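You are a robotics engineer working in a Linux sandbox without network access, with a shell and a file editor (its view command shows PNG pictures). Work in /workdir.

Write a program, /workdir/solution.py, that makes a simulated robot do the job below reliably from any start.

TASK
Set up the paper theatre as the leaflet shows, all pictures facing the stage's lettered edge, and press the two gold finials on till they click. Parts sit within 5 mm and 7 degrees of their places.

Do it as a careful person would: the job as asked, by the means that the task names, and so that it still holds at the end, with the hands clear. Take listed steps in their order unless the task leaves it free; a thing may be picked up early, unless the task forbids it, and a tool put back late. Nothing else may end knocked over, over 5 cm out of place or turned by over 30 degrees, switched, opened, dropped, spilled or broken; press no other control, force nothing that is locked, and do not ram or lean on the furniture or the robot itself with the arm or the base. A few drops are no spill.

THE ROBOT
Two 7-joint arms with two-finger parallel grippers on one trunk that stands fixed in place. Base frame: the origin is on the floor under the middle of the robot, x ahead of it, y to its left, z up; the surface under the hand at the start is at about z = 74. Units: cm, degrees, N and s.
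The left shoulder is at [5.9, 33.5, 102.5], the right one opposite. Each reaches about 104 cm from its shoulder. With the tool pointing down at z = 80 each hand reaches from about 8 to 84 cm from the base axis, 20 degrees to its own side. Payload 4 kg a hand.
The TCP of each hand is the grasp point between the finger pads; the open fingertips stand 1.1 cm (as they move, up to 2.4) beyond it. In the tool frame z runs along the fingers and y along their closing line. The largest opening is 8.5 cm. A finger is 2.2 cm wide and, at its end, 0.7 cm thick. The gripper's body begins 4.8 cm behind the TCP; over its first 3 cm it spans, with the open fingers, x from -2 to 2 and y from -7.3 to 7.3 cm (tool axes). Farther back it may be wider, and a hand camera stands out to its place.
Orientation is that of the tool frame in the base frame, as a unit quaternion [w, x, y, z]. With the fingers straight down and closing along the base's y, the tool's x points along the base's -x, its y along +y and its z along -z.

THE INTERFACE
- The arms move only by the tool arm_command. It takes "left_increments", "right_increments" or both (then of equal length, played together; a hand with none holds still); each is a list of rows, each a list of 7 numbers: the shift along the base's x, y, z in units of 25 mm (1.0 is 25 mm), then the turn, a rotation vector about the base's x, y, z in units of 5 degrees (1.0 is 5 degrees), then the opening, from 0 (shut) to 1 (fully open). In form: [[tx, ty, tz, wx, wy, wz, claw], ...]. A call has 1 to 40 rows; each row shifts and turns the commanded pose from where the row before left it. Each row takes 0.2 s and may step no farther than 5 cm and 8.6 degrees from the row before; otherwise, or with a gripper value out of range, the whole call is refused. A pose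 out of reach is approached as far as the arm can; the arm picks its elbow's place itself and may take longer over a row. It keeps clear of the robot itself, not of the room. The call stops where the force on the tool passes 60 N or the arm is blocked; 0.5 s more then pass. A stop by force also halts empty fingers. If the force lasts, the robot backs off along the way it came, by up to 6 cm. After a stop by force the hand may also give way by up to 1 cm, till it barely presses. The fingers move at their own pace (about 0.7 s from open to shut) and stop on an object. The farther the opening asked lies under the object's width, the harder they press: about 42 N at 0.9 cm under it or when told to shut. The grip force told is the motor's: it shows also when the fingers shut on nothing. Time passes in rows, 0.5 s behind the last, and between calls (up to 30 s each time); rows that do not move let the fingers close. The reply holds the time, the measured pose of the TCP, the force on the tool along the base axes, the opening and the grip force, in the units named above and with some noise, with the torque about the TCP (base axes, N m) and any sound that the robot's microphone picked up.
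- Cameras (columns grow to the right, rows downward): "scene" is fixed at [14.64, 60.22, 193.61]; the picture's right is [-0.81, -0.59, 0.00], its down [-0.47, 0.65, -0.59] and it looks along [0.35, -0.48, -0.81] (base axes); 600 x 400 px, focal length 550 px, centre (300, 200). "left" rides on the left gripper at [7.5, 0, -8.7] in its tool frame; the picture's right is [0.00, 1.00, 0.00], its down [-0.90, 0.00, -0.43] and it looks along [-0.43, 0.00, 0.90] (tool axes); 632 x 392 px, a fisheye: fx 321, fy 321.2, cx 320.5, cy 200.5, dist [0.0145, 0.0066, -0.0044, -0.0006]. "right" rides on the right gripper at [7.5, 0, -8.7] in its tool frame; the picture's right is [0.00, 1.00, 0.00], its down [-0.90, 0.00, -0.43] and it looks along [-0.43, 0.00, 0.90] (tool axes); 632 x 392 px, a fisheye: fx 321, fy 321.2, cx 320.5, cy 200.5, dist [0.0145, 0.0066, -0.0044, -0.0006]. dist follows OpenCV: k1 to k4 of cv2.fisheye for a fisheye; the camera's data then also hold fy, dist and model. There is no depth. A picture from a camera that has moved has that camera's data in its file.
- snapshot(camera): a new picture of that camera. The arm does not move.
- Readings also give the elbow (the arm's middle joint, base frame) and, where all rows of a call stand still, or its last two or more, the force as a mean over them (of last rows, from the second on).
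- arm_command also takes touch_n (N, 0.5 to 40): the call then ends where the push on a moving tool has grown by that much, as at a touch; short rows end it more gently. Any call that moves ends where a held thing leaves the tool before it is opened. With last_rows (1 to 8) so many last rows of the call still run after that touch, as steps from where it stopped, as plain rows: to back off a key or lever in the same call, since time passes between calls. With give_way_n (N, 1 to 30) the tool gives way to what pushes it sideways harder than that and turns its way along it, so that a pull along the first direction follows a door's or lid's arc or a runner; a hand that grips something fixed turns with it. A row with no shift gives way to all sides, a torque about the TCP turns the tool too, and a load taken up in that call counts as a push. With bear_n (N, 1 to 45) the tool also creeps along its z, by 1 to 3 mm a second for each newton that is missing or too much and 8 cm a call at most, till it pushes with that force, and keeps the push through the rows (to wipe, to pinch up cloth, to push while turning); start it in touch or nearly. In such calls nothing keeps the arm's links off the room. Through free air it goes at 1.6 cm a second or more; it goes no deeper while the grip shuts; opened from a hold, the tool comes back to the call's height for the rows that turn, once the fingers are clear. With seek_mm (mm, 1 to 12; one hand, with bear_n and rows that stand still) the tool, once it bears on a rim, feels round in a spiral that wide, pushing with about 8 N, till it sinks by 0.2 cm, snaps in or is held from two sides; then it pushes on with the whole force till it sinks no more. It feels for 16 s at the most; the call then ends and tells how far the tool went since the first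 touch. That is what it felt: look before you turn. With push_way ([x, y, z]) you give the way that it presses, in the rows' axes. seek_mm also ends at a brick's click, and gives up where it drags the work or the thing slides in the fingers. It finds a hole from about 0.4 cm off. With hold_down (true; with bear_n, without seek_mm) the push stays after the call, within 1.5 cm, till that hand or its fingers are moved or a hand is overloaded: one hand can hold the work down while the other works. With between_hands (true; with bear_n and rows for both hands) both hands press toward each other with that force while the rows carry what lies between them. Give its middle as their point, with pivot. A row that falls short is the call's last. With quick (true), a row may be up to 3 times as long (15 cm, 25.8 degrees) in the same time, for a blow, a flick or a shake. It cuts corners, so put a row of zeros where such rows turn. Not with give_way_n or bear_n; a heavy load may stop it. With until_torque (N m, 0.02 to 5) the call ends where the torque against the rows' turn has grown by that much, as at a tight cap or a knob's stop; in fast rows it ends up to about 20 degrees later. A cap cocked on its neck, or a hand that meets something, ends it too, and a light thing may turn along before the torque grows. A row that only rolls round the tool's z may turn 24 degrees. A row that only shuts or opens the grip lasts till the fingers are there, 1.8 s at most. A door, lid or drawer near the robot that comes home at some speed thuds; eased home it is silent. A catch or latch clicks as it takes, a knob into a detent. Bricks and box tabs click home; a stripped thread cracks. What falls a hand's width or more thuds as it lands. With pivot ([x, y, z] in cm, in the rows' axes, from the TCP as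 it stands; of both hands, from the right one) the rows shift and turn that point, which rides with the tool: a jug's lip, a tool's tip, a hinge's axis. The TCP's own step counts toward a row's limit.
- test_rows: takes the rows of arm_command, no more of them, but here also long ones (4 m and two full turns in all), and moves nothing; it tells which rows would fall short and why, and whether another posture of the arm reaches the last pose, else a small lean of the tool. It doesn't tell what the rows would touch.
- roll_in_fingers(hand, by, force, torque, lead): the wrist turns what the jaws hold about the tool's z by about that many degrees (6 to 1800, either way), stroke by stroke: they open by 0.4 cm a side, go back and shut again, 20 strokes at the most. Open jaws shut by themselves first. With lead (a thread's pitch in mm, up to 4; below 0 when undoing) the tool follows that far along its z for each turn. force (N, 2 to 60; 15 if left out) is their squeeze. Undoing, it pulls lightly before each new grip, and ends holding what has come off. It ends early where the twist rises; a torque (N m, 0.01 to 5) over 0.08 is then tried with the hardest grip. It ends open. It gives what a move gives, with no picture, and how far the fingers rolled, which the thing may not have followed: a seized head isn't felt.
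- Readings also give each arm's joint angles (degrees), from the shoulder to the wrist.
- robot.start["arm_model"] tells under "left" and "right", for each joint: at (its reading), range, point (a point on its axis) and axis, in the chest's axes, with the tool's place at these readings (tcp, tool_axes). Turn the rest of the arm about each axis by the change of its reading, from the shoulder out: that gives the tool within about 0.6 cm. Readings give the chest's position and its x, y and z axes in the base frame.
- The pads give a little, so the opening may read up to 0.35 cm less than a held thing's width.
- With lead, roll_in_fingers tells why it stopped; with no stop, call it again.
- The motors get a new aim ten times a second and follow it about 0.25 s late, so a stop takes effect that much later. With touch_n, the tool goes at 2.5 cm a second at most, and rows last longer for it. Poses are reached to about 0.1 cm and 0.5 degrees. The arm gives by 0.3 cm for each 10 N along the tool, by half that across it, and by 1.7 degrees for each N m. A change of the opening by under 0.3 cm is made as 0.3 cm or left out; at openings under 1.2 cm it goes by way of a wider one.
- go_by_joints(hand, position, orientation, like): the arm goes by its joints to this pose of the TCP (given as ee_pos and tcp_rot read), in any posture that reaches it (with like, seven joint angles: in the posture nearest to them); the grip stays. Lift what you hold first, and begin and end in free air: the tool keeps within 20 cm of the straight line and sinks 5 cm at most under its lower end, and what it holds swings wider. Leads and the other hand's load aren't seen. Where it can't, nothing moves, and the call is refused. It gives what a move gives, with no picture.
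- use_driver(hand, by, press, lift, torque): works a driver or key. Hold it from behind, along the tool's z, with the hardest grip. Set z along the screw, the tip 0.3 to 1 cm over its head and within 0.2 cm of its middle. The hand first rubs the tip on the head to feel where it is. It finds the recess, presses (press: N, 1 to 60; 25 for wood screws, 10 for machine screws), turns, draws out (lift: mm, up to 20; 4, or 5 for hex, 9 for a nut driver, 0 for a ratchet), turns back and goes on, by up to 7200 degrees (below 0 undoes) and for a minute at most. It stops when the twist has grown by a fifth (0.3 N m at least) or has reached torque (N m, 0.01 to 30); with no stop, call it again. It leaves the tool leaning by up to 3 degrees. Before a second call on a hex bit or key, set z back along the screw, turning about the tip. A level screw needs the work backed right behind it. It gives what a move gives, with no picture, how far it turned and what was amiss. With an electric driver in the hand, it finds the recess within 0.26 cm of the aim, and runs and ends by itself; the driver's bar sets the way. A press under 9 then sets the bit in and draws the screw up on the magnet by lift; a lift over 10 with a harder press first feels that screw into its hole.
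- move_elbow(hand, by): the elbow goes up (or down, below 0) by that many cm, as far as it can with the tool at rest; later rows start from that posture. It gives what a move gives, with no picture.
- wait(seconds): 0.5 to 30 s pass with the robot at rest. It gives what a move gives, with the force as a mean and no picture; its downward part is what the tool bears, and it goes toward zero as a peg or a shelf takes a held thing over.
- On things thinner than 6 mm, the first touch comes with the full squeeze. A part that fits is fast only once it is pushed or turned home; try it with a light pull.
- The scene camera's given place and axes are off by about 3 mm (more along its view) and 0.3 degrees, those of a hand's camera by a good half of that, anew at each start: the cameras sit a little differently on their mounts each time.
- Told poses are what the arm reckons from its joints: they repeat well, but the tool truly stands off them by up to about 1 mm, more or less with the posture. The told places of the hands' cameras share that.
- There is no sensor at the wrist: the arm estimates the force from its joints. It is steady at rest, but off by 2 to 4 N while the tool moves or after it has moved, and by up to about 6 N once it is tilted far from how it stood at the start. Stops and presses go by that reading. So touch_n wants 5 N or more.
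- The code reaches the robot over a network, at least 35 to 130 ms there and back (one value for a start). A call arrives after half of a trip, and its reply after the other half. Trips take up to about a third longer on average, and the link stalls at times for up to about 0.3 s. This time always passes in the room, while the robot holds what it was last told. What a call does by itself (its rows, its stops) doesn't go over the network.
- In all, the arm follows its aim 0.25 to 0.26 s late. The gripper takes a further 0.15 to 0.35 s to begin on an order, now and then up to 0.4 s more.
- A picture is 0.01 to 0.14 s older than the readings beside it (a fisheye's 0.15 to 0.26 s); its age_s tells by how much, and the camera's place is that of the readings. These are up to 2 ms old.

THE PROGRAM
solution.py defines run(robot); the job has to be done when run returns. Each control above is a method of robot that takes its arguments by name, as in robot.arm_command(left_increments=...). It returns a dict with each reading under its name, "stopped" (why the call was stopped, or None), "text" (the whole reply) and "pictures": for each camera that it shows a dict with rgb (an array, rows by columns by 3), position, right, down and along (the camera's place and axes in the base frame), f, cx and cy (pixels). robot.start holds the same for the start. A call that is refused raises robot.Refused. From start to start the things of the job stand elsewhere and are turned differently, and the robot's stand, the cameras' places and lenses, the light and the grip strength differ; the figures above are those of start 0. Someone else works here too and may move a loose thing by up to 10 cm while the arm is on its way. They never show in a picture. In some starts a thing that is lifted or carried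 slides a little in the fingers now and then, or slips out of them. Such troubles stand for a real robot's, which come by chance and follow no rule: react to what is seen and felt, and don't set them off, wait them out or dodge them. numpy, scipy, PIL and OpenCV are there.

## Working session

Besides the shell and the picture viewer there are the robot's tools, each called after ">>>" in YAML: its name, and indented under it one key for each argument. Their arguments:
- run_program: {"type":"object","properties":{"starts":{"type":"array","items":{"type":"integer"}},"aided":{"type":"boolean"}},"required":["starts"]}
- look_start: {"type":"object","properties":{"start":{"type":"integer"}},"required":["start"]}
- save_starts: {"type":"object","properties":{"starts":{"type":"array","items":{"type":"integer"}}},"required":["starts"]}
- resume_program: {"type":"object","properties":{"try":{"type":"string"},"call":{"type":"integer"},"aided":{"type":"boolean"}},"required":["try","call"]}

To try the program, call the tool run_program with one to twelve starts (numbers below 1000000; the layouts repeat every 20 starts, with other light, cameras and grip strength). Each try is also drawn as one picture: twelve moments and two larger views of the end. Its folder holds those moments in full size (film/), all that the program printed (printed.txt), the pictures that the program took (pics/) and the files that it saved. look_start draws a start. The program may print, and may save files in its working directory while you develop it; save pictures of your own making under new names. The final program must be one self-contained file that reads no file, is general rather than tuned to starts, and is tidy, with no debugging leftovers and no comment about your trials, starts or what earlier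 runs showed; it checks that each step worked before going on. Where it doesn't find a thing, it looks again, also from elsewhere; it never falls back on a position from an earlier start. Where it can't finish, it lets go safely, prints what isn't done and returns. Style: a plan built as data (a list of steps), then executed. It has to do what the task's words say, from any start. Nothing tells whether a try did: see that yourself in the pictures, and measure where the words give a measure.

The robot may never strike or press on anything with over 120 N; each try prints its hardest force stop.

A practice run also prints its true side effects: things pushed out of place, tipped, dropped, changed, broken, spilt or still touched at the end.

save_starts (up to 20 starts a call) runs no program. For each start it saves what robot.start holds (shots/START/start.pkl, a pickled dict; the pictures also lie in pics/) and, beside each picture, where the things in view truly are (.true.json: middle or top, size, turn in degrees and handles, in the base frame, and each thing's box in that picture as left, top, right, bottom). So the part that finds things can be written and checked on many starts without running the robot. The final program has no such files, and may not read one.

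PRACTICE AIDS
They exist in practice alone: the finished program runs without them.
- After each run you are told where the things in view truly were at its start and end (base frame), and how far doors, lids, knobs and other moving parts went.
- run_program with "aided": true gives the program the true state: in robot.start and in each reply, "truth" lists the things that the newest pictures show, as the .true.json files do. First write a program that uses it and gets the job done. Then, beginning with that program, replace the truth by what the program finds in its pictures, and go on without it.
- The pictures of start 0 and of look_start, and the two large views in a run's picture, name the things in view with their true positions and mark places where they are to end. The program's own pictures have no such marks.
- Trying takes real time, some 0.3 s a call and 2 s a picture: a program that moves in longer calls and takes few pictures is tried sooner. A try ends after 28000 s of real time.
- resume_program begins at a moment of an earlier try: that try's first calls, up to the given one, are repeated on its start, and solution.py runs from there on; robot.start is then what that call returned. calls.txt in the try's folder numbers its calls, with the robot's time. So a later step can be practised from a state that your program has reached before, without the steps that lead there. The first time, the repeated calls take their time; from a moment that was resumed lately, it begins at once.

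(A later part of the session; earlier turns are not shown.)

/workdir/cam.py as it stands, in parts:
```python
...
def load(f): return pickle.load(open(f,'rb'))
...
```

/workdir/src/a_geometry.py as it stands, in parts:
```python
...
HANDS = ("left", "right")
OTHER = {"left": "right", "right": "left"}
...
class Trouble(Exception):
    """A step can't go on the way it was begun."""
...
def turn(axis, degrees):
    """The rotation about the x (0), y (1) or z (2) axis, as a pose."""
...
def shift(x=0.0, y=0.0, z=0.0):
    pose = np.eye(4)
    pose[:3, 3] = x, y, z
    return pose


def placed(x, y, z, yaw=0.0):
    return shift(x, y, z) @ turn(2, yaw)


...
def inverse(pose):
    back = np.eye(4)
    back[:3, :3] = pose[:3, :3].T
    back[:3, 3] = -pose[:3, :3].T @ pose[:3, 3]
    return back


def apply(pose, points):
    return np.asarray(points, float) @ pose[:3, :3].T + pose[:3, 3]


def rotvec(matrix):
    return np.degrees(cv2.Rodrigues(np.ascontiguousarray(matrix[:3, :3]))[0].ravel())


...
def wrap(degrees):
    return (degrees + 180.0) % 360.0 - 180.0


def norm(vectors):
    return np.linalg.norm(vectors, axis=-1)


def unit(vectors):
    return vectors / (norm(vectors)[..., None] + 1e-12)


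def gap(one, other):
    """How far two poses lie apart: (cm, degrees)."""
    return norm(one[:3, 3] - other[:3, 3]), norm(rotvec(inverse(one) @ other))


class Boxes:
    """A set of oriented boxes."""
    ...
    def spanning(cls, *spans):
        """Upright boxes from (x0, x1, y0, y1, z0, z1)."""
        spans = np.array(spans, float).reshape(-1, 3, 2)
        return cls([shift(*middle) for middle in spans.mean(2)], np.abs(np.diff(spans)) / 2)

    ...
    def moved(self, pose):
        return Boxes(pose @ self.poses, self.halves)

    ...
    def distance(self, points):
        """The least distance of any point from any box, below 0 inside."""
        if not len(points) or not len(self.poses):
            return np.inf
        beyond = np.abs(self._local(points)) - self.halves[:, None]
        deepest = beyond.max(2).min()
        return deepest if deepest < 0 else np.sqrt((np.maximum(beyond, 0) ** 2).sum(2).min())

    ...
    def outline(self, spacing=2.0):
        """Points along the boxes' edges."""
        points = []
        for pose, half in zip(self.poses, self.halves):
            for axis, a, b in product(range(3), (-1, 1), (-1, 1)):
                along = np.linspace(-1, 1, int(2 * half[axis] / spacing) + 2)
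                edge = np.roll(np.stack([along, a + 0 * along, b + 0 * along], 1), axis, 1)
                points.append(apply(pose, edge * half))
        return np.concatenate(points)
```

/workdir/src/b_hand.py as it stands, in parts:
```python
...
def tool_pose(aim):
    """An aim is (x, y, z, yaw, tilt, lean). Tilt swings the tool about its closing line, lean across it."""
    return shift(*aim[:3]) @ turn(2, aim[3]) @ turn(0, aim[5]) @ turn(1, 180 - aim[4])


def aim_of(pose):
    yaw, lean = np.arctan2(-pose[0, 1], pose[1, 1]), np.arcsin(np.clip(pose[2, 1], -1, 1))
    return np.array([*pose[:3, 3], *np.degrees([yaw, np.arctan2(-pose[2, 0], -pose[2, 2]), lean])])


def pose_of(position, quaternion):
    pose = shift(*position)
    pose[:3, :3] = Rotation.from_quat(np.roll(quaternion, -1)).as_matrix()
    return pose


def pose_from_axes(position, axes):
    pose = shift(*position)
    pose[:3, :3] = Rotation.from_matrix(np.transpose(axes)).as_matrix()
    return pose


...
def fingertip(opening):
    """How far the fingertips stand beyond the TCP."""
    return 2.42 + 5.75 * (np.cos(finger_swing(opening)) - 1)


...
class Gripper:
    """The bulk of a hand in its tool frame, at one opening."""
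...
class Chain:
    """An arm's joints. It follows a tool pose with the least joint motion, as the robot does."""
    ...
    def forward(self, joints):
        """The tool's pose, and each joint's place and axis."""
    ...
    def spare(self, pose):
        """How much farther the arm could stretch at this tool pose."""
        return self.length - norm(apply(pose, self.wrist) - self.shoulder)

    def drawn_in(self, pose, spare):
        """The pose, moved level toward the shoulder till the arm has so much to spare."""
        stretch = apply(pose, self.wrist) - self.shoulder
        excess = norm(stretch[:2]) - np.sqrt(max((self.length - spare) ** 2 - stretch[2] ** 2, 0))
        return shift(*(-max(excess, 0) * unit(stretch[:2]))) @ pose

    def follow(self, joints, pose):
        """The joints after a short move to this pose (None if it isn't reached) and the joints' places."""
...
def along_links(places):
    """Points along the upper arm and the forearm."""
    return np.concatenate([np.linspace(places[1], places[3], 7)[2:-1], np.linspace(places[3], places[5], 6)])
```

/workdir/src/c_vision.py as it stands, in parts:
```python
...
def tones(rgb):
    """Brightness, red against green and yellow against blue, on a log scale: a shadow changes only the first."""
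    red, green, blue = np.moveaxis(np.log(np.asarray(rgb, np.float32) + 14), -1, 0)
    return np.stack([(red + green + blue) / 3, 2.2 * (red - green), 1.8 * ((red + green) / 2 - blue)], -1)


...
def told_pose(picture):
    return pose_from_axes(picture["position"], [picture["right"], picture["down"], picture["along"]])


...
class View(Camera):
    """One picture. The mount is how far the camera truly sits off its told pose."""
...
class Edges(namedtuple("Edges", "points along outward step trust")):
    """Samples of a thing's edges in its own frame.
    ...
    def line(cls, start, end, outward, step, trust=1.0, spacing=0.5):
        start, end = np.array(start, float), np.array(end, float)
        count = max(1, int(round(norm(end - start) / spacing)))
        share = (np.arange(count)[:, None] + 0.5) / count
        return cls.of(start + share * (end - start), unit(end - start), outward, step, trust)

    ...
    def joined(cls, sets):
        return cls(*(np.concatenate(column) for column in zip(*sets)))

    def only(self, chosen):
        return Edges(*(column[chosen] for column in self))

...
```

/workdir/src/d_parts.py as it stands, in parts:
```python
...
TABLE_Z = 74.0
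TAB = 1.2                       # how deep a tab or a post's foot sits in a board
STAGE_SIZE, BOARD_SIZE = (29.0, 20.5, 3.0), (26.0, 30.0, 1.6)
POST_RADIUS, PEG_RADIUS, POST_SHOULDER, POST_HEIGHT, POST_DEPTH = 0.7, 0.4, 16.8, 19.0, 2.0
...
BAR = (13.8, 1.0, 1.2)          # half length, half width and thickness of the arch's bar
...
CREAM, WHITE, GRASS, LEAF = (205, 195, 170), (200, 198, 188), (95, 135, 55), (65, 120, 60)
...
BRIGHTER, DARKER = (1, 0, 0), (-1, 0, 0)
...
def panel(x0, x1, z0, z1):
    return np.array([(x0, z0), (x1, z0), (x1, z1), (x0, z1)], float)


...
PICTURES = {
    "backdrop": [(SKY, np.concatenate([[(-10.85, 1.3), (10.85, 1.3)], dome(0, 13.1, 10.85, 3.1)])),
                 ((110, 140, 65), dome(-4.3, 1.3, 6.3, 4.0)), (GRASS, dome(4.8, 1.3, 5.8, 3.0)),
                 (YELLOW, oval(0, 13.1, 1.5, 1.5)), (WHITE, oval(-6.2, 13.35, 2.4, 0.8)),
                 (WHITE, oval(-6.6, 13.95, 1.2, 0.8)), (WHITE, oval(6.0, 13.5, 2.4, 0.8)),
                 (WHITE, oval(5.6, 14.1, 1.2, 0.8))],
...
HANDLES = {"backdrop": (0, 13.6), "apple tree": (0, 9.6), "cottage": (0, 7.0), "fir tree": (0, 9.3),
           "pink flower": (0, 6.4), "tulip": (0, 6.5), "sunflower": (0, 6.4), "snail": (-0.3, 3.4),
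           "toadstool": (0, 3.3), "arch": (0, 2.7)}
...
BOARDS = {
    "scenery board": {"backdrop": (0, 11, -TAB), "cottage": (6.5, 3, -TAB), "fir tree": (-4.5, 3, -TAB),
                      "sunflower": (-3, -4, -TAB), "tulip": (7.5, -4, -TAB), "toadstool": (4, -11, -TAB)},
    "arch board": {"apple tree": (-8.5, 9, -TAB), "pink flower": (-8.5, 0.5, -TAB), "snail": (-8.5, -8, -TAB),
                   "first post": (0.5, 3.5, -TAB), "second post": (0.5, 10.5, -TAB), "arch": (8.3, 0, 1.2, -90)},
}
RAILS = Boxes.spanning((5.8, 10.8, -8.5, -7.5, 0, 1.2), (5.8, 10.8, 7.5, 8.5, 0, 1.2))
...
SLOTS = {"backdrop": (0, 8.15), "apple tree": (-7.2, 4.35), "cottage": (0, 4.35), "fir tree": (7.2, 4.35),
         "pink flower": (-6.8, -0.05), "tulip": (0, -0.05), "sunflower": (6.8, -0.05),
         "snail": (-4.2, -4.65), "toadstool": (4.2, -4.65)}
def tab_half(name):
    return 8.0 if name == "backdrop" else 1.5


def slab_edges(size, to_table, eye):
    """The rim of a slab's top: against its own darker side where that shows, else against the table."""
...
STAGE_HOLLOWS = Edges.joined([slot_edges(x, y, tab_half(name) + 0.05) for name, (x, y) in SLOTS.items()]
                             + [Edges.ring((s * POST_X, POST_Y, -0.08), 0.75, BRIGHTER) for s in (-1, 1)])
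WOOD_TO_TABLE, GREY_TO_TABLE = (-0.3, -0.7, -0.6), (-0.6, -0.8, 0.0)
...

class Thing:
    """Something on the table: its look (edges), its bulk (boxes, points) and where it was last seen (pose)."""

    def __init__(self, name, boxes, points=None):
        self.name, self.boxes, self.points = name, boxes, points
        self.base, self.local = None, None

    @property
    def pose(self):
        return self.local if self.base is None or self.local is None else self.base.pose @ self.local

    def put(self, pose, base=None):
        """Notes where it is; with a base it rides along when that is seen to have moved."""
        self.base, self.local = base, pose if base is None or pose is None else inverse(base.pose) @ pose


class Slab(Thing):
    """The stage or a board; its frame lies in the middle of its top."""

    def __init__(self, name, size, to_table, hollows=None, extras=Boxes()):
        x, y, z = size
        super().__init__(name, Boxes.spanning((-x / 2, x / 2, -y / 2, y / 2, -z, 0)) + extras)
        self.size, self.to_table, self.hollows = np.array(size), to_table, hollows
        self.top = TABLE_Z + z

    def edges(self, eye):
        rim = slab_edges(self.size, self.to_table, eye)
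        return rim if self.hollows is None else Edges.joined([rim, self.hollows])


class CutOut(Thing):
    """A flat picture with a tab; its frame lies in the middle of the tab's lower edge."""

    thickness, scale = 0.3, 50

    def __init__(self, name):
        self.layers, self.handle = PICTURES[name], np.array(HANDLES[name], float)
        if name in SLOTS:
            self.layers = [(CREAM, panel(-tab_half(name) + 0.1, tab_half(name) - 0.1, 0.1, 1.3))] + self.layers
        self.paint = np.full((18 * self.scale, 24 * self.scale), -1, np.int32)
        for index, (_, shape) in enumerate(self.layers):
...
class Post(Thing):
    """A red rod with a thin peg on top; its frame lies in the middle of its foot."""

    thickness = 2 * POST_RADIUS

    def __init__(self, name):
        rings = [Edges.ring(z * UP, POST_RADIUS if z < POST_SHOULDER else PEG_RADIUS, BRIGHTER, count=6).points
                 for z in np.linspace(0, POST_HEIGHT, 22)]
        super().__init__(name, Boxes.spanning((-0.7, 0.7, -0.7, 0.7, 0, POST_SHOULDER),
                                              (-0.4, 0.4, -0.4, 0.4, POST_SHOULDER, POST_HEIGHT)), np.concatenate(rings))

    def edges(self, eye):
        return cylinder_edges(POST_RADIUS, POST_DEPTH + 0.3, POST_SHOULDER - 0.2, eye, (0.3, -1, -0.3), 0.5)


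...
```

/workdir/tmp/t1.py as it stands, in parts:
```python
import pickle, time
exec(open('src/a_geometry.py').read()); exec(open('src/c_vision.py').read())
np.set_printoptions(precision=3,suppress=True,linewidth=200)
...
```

View /workdir/tmp/a.png

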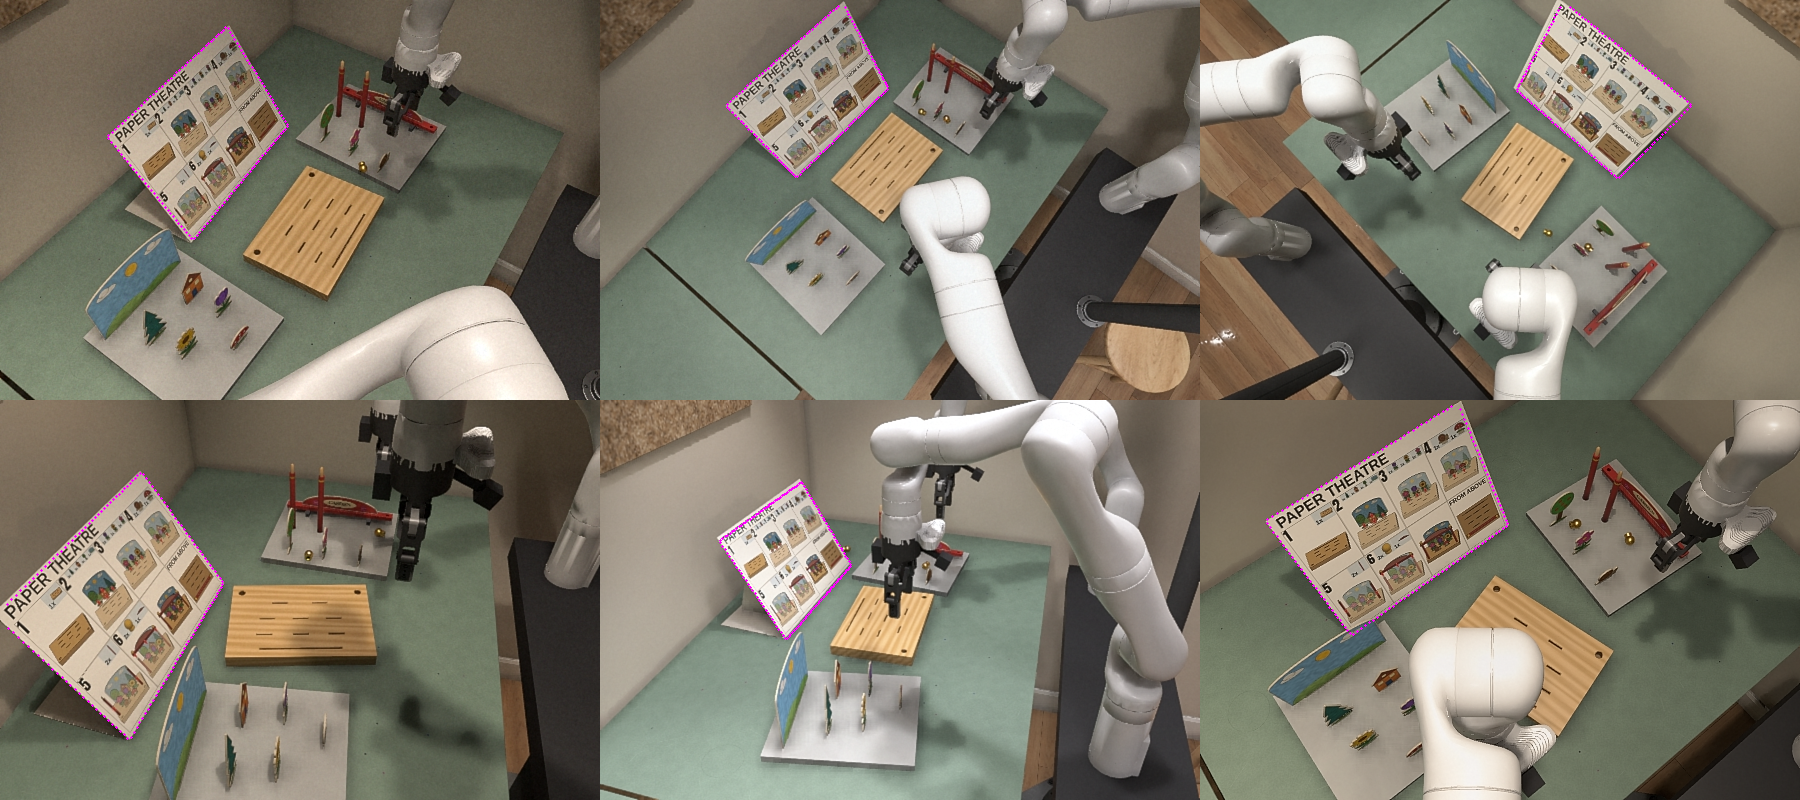

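```bash
cd /workdir && python3 - <<'E'
p='src/d_parts.py'; s=open(p).read()
a=s.index('class Thing:')
s=s[:a]+'''class Thing:
    """Something on the table: its look (edges), its bulk (boxes, points) and where it was last seen (pose)."""

    def __init__(self, name, boxes, points):
        self.name, self.boxes, self.points = name, boxes, points
        self.base, self.local = None, None

    @property
    def pose(self):
        if self.base is None:
            return self.local
        return None if self.base.pose is None else self.base.pose @ self.local

    def put(self, pose, base=None):
        """Notes where it is; with a base it rides along when that is seen to have moved."""
        self.base, self.local = base, pose if base is None else inverse(base.pose) @ pose


class Leaflet(Thing):
    """An A3 sheet that leans back; its frame lies in the middle of its foot."""

    def __init__(self):
        lean = turn(0, -32)
        super().__init__("leaflet", Boxes.spanning((-21.5, 21.5, -0.5, 12, 0, 30.5)).moved(lean), np.zeros((0, 3)))
        corners = np.array([(-21, 0, 0), (21, 0, 0), (21, 0, 29.7), (-21, 0, 29.7)])
        self.rim = Edges.joined([Edges.line(start, end, np.cross((0, 1, 0), end - start), DARKER, spacing=1.0)
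                                 for start, end in zip(corners, np.roll(corners, -1, 0))]).moved(lean)

    def edges(self, eye):
        return self.rim


class Slab(Thing):
    """The stage or a board; its frame lies in the middle of its top."""

    def __init__(self, name, size, to_table, hollows=None, extras=Boxes()):
        x, y, z = size
        boxes = Boxes.spanning((-x / 2, x / 2, -y / 2, y / 2, -z, 0)) + extras
        super().__init__(name, boxes, boxes.outline(1.5))
        self.size, self.to_table, self.hollows = np.array(size), to_table, hollows
        self.top, self.focus = TABLE_Z + z, np.zeros(3)

    def edges(self, eye):
        rim = slab_edges(self.size, self.to_table, eye)
        return rim if self.hollows is None else Edges.joined([rim, self.hollows])


def grip_at(x, z, beyond, flip, tilt, thickness):
    """The tool's pose in a part's frame with the fingertips so far beyond the point (x, z)."""
    return tool_pose((x, 0, z, flip, tilt, 0)) @ shift(z=beyond - fingertip(thickness))


class CutOut(Thing):
    """A flat picture with a tab; its frame lies in the middle of the tab's lower edge.

    Like every part it offers grips (tool poses in its frame, with their merit) and variants (turns of it
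    that change nothing or next to nothing, with their cost).
    """

    thickness, scale = 0.3, 50
    variants = [(shift(z=TAB) @ turn(0, lean) @ shift(z=-TAB), abs(lean)) for lean in (0, -2, 2, -3.5, 3.5, -5, 5)]

    def __init__(self, name, extras=Boxes()):
        self.layers, (x, z) = PICTURES[name], HANDLES[name]
        if name in SLOTS:
            self.layers = [(CREAM, panel(-tab_half(name) + 0.1, tab_half(name) - 0.1, 0.1, 1.3))] + self.layers
        self.paint = np.full((18 * self.scale, 24 * self.scale), -1, np.int32)
        for index, (_, shape) in enumerate(self.layers):
            cv2.fillPoly(self.paint, [self._cells(shape)], index)
        filled = cv2.dilate((self.paint >= 0).astype(np.uint8), np.ones((9, 9), np.uint8))
        rim = np.concatenate(cv2.findContours(filled, cv2.RETR_EXTERNAL, cv2.CHAIN_APPROX_NONE)[0])[::20, 0]
        inner = np.argwhere(filled[::self.scale, ::self.scale])[:, ::-1] * self.scale
        flat = np.concatenate([rim, inner]) / self.scale - (12, 1)
        low, high = flat.min(0), flat.max(0)
        super().__init__(name, Boxes.spanning((low[0], high[0], -0.15, 0.15, low[1], high[1])) + extras,
                         np.concatenate([np.insert(flat, 1, 0, 1), extras.outline(0.7)]))
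        self.face = Edges.joined([self._layer_edges(index) for index in range(len(self.layers))])
        self.focus = np.array([0, 0, 0.6 * high[1]])
        grips = [(grip_at(x, z, beyond, flip, tilt, self.thickness), tilt)
                 for beyond, flip, tilt in product((1.7, 1.1, 0.5, -0.1, -0.7), (0, 180), range(-40, 41, 10))]
        self.grips = [(grip, min(self._covered(grip), 6) / 2 - abs(tilt) / 25) for grip, tilt in grips
                      if self._covered(grip) > 2.3 and self._clears(grip, extras)]

    def _cells(self, flat):
        return np.round((np.asarray(flat) + (12, 1)) * self.scale).astype(np.int32)

    def layer_at(self, flat):
        cells = np.clip(self._cells(flat), 0, np.array(self.paint.shape[::-1]) - 1)
        return self.paint[cells[..., 1], cells[..., 0]]

    def _covered(self, grip):
        """How many square cm of the picture a pad covers."""
        x, z = np.meshgrid(np.arange(-1, 1.1, 0.2), fingertip(self.thickness) - np.arange(0.1, 3.7, 0.2))
        return 0.04 * (self.layer_at(apply(grip, np.stack([x, 0 * x, z], -1))[..., ::2]) >= 0).sum()

    def _clears(self, grip, extras):
        gripper = Gripper.at(self.thickness)
        return min(gripper.body.distance(apply(inverse(grip), self.points)),
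                   extras.distance(apply(grip, gripper.points))) > 0.35

    def _layer_edges(self, index):
        """The edges of one coloured shape where it lies on top and stands out against what is beside it."""
        shape = self.layers[index][1]
        closed = np.concatenate([shape, shape[:1]])
        run = np.concatenate([[0], np.cumsum(norm(np.diff(closed, axis=0)))])
        spots = np.arange(0.13, run[-1], 0.6 if run[-1] > 20 else 0.28)
        flat = np.stack([np.interp(spots, run, closed[:, i]) for i in (0, 1)], 1)
        along = unit(np.diff(closed, axis=0))[np.searchsorted(run, spots) - 1]
        outward = along[:, ::-1] * (1, -1)
        colours = tones([colour for colour, _ in self.layers] + [CREAM])
        step = colours[self.layer_at(flat + 0.1 * outward)] - colours[index]
        keep = (self.layer_at(flat - 0.06 * outward) == index) & (norm(step) > 0.35)
        return Edges.of(np.insert(flat, 1, -0.15, 1), np.insert(along, 1, 0, 1), np.insert(outward, 1, 0, 1),
                        step, 0.8).only(keep)

    def edges(self, eye):
        """The picture's edges, if the eye is far enough in front of it."""
        return self.face.only(unit(eye - self.face.points)[:, 1] < -0.22)


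class Arch(CutOut):
    """A bar with two holes under a flat crest; its frame lies in the middle of the bar's underside."""

    variants = [(np.eye(4), 0)]

    def __init__(self):
        x, y, z = BAR
        super().__init__("arch", Boxes.spanning((-x, x, -y, y, 0, z)))
        self.focus = np.array([0, 0, z])

'''+s[s.index('    def edges(self, eye):\n        x, y, z = BAR'):]
s=s.replace('''    thickness = 2 * POST_RADIUS
''','''    thickness = 2 * POST_RADIUS
    variants = [(turn(2, spin), 0) for spin in range(0, 360, 20)]
''')
s=s.replace('''(-0.4, 0.4, -0.4, 0.4, POST_SHOULDER, POST_HEIGHT)), np.concatenate(rings))
''','''(-0.4, 0.4, -0.4, 0.4, POST_SHOULDER, POST_HEIGHT)), np.concatenate(rings))
        self.focus = np.array([0, 0, 11.0])
        self.grips = [(grip_at(0, POST_SHOULDER - 1.9, 1.8, 0, tilt, self.thickness), 3 - abs(tilt) / 25)
                      for tilt in (0, -15, 15, -30, 30)]
''')
open(p,'w').write(s)
p='src/a_geometry.py'; s=open(p).read()
s=s.replace('''        points = []
        for pose, half in zip(self.poses''','''        points = [np.zeros((0, 3))]
        for pose, half in zip(self.poses''')
open(p,'w').write(s)
E
cat > src/e_motion.py <<'E'


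# ---------------------------------------------------------------- the scene

POSTS, FINIALS = ("first post", "second post"), ("first finial", "second finial")
NEAREST_WALL = -56.0            # the right wall is taken to be this near till it has been seen
UNSEEN = Boxes.spanning((38, 110, -60, 60, TABLE_Z, TABLE_Z + 21))


def bulk_of(things):
    return sum((thing.boxes.moved(thing.pose) for thing in things), Boxes())


class Scene:
    """The room and the kit, as last seen."""

    def __init__(self):
        self.wall, self.leaflet = NEAREST_WALL, Leaflet()
        self.stage = Slab("stage", STAGE_SIZE, WOOD_TO_TABLE, STAGE_HOLLOWS)
        self.boards = [Slab(name, BOARD_SIZE, GREY_TO_TABLE, extras=RAILS if "arch" in BOARDS[name] else Boxes())
                       for name in BOARDS]
        self.slabs = [self.stage, *self.boards]
        self.parts = {part.name: part for part in [*map(CutOut, SLOTS), *map(Post, POSTS), Arch(), *map(Finial, FINIALS)]}
        for board in self.boards:
            for name, place in BOARDS[board.name].items():
                self.parts[name].base, self.parts[name].local = board, placed(*place)

    def standing(self, *but):
        """The parts whose places are known."""
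        return [part for part in self.parts.values() if part.pose is not None and part not in but]

    def riders(self, slab):
        return [part for part in self.parts.values() if part.base is slab]

    def furniture(self):
        room = Boxes.spanning((15, 130, -100, 150, TABLE_Z - 10, TABLE_Z), (-50, 130, self.wall - 30, self.wall, 0, 250))
        things = [self.leaflet, *self.slabs]
        known = [thing for thing in things if thing.pose is not None]
        return room + bulk_of(known) + (UNSEEN if len(known) < len(things) else Boxes())

    def screens(self, *but):
        """What may hide a thing from a camera."""
        slabs = [slab for slab in self.slabs if slab.pose is not None and slab not in but]
        return bulk_of(self.standing(*but)) + bulk_of(slabs).moved(shift(z=-0.2))


# ---------------------------------------------------------------- planning moves

STRIDE, SWING = 1.5, 2.7        # spacing of the poses that are checked along a way
TIGHT, ROOMY = 0.2, 1.5         # clearance wanted next to the work and on the way
LEAST_SPARE = 0.5               # how much the arm stays short of its full stretch
LINK_RADIUS = 7.5


class Arm:
    """One arm: its last readings, its camera, and what it holds (load, at the pose 'carried' in the tool's frame)."""

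    def __init__(self, hand, start):
        self.hand, self.lens = hand, start["pictures"][hand]
        self.chain = Chain(start["arm_model"][hand], pose_from_axes(start["chest position"], start["chest axes"]))
        self.read(start)
        self.camera, self.mount = inverse(self.tool) @ told_pose(self.lens), np.zeros(6)
        self.asked, self.load, self.carried = min(self.opening, 8.5), None, None

    def read(self, reply):
        self.tool = pose_of(reply[f"{self.hand}_ee_pos"], reply[f"{self.hand}_tcp_rot"])
        self.joints = np.radians(reply[f"{self.hand}_joint angles"])
        self.opening, self.force = reply[f"{self.hand}_opening"], np.array(reply[f"{self.hand}_wrist_force"])

    def bulk(self, but=None):
        boxes = Gripper.at(self.opening).boxes
        return (boxes if self.load in (None, but) else boxes + self.load.boxes.moved(self.carried)).moved(self.tool)

    def load_points(self):
        return None if self.load is None else apply(self.carried, self.load.points)


class Obstacles:
    """What one arm, its hand and its load must keep clear of."""

    def __init__(self, scene, other, but=()):
        parts = scene.standing(*but)
        slabs = [slab for slab in scene.slabs if slab.pose is not None]
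        self.points = np.concatenate([apply(other.tool, Gripper.at(other.opening).points)]
                                     + [apply(thing.pose, thing.points) for thing in parts + slabs])
        self.solids = scene.furniture() + other.bulk()
        self.all = self.solids + bulk_of(parts)
        self.links = along_links(other.chain.forward(other.joints)[1])

    def clearance(self, tool, opening, load=None):
        gripper = Gripper.at(opening)
        near = apply(inverse(tool), self.points)
        near = near[(np.abs(near - (3, 0, -15)) < (10.5, 9.5, 21)).all(1)]
        least = min(2.0, gripper.boxes.distance(near), self.solids.distance(apply(tool, gripper.points)))
        return least if load is None else min(least, self.all.distance(apply(tool, load)))

    def link_room(self, places):
        links = along_links(places)
        return min(self.all.distance(links), norm(links[:, None] - self.links).min() - LINK_RADIUS) - LINK_RADIUS


def ways(start, goal):
    """Corners of ways between two aims: straight, then ever higher and nearer to the robot."""
    yield [start, goal]
    low, tried = min(start[2], goal[2]), set()
    detours = product((1.5, 4, 7, 10, 13, 16, 20, 24, 29, 35), (0, 8, 16, 28))
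    for rise, back in sorted(detours, key=lambda detour: 2 * detour[0] + 1.5 * detour[1]):
        up, over = start.copy(), goal.copy()
        up[2], over[2] = max(start[2], min(low + rise, 118)), max(goal[2], min(low + rise, 118))
        if (up[2], over[2], back) not in tried:
            tried.add((up[2], over[2], back))
            near = [aim - (np.clip(aim[0] - 34, 0, back), 0, 0, 0, 0, 0) for aim in (up, over)]
            yield [start, up, *near, over, goal]


def clear_poses(chain, corners, clearance, tight):
    """Poses for the rows along these corners, closer together in narrow places; None if something is in the way."""
    aims, ends = [corners[0]], set()
    for start, end in zip(corners, corners[1:]):
        count = int(np.ceil(max(norm((end - start)[:3]) / STRIDE, norm((end - start)[3:]) / SWING) - 1e-6))
        aims += list(np.linspace(start, end, count + 1)[1:])
        ends.add(len(aims) - 1)
    poses, rooms = {}, {}
    for index in sorted(range(1, len(aims)), key=lambda index: -(index & -index)):
        pose = chain.drawn_in(tool_pose(aims[index]), LEAST_SPARE)
        away = min(0.3 * norm(pose[:2, 3] - end[:2]) + 0.04 * norm(aims[index][3:] - end[3:]) + least
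                   for end, least in ((corners[0], tight), (corners[-1], TIGHT)))
        poses[index], rooms[index] = pose, clearance(pose)
        if rooms[index] < min(ROOMY, away):
            return None
    chosen, last = [], 0
    for index in range(1, len(aims)):
        if index in ends or rooms[index] < ROOMY or index - last >= 3:
            chosen += [poses[index]] * (2 if index in ends else 1)
            last = index
    return chosen


def plan_route(chain, obstacles, start, joints, goal, opening, load=None):
    """A free way between two tool poses: (its poses, the joints at its end), or None."""
    def clearance(pose):
        return obstacles.clearance(pose, opening, load)

    def joints_after(poses):
        reached = joints
        for pose in poses:
            reached, places = chain.follow(reached, pose)
            if reached is None or chain.room(reached) < joint_room or obstacles.link_room(places) < link_room:
                return None
        return reached

    if chain.spare(goal) < LEAST_SPARE or clearance(goal) < TIGHT:
        return None
    tight = min(TIGHT, clearance(start) - 0.05)
    joint_room = min(5.0, chain.room(joints) - 1)
    link_room = min(0.0, obstacles.link_room(chain.forward(joints)[1]) - 0.5)
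    first, last = aim_of(start), aim_of(goal)
    nearest = wrap(last[3] - first[3])
    for spin in (nearest, nearest - np.copysign(360, nearest)):
        last[3], misfits = first[3] + spin, 0
        if abs(np.degrees(joints[6]) - spin) > 260:
            continue
        for corners in ways(first, last):
            poses = clear_poses(chain, corners, clearance, tight)
            if poses is not None:
                reached, misfits = joints_after(poses), misfits + 1
                if reached is not None:
                    return poses, reached
                if misfits >= 4:
                    break
    return None


# ---------------------------------------------------------------- the robot

RESTS = {"left": tool_pose((33, 36, 106, 60, 0, 0)), "right": tool_pose((33, -32, 106, -60, 0, 0))}


class Rig:
    """The robot's arms and cameras, and the scene as they have seen it."""

    def __init__(self, robot):
        self.robot, self.scene = robot, Scene()
        self.arms = {hand: Arm(hand, robot.start) for hand in HANDS}

    def other(self, arm):
        return self.arms[OTHER[arm.hand]]

    def obstacles(self, arm, *but):
        return Obstacles(self.scene, self.other(arm), but)

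    def view(self, picture, mount=np.zeros(6)):
        return View(picture, mount, sum((arm.bulk(arm.load) for arm in self.arms.values()), Boxes()))

    def snapshot(self, arm):
        return self.view(self.robot.snapshot(camera=arm.hand)["pictures"][arm.hand], arm.mount)

    def command(self, arm, moves, **options):
        """Plays moves (a shift and a rotation vector each). Only a call that feels its way may end early."""
        rows = []
        for move in np.array(moves, float).reshape(-1, 6):
            count = int(np.ceil(max(norm(move[:3]) / 4.9, norm(move[3:]) / 8.5, 1)))
            rows += [[*(move / count / (2.5, 2.5, 2.5, 5, 5, 5)).tolist(), float(arm.asked / 8.5)]] * count
        for first in range(0, len(rows), 40):
            try:
                reply = self.robot.arm_command(**{f"{arm.hand}_increments": rows[first:first + 40]}, **options)
            except self.robot.Refused as refusal:
                raise Trouble(f"a move was refused: {refusal}")
            for each in self.arms.values():
                each.read(reply)
            if arm.load is not None and arm.opening < 0.5 * arm.load.thickness:
                lost, arm.load = arm.load, None
                raise Trouble(f"the {lost.name} slipped out of the fingers")
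            if reply["stopped"]:
                if not options:
                    raise Trouble(reply["stopped"])
                break
        return reply

    def drive(self, arm, poses, still=0, **options):
        """Moves through tool poses, from where the tool is measured to be."""
        moves = [[*(after[:3, 3] - before[:3, 3]), *rotvec(after @ inverse(before))]
                 for before, after in zip([arm.tool, *poses], poses)]
        return self.command(arm, moves + [np.zeros(6)] * still, **options)

    def slide(self, arm, offset, stride=1.0, **options):
        """Moves straight, by so many cm a row."""
        count = max(1, int(np.ceil(norm(offset) / stride)))
        return self.command(arm, [[*(np.array(offset) / count), 0, 0, 0]] * count, **options)

    def settle(self, arm, pose, point=(0, 0, 0)):
        """Brings the tool finely to a near pose, and with it this point of the tool's frame."""
        for _ in range(3):
            if norm(apply(pose, point) - apply(arm.tool, point)) < 0.035 and gap(pose, arm.tool)[1] < 0.3:
                return
            self.drive(arm, [pose], still=1)

    def set_opening(self, arm, opening):
        arm.asked = opening
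        return self.command(arm, np.zeros(6))

    def route(self, arm, goal, opening, *but):
        return plan_route(arm.chain, self.obstacles(arm, *but), arm.tool, arm.joints, goal, opening, arm.load_points())

    def try_go(self, arm, goal, opening=None):
        """Goes to a pose by a free way, if there is one; empty fingers take the new opening on the way."""
        width = arm.opening if opening is None else opening
        route = self.route(arm, goal, max(width, arm.opening))
        if route is None and width < arm.opening - 0.3 and self.route(arm, goal, width):
            self.set_opening(arm, width)
            route = self.route(arm, goal, width)
        if route is None:
            return False
        arm.asked = arm.asked if opening is None else opening
        self.drive(arm, route[0], still=1)
        if gap(goal, arm.tool)[0] > 1.5:
            raise Trouble(f"the {arm.hand} arm fell short")
        return True

    def go(self, arm, goal, opening=None):
        if not self.try_go(arm, goal, opening):
            raise Trouble(f"the {arm.hand} hand has no free way")

    def rest(self, arm):
        """Takes the hand out of the other's way."""
        if gap(arm.tool, RESTS[arm.hand])[0] > 2:
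            self.go(arm, RESTS[arm.hand])
E
```

```text
(no output)
```

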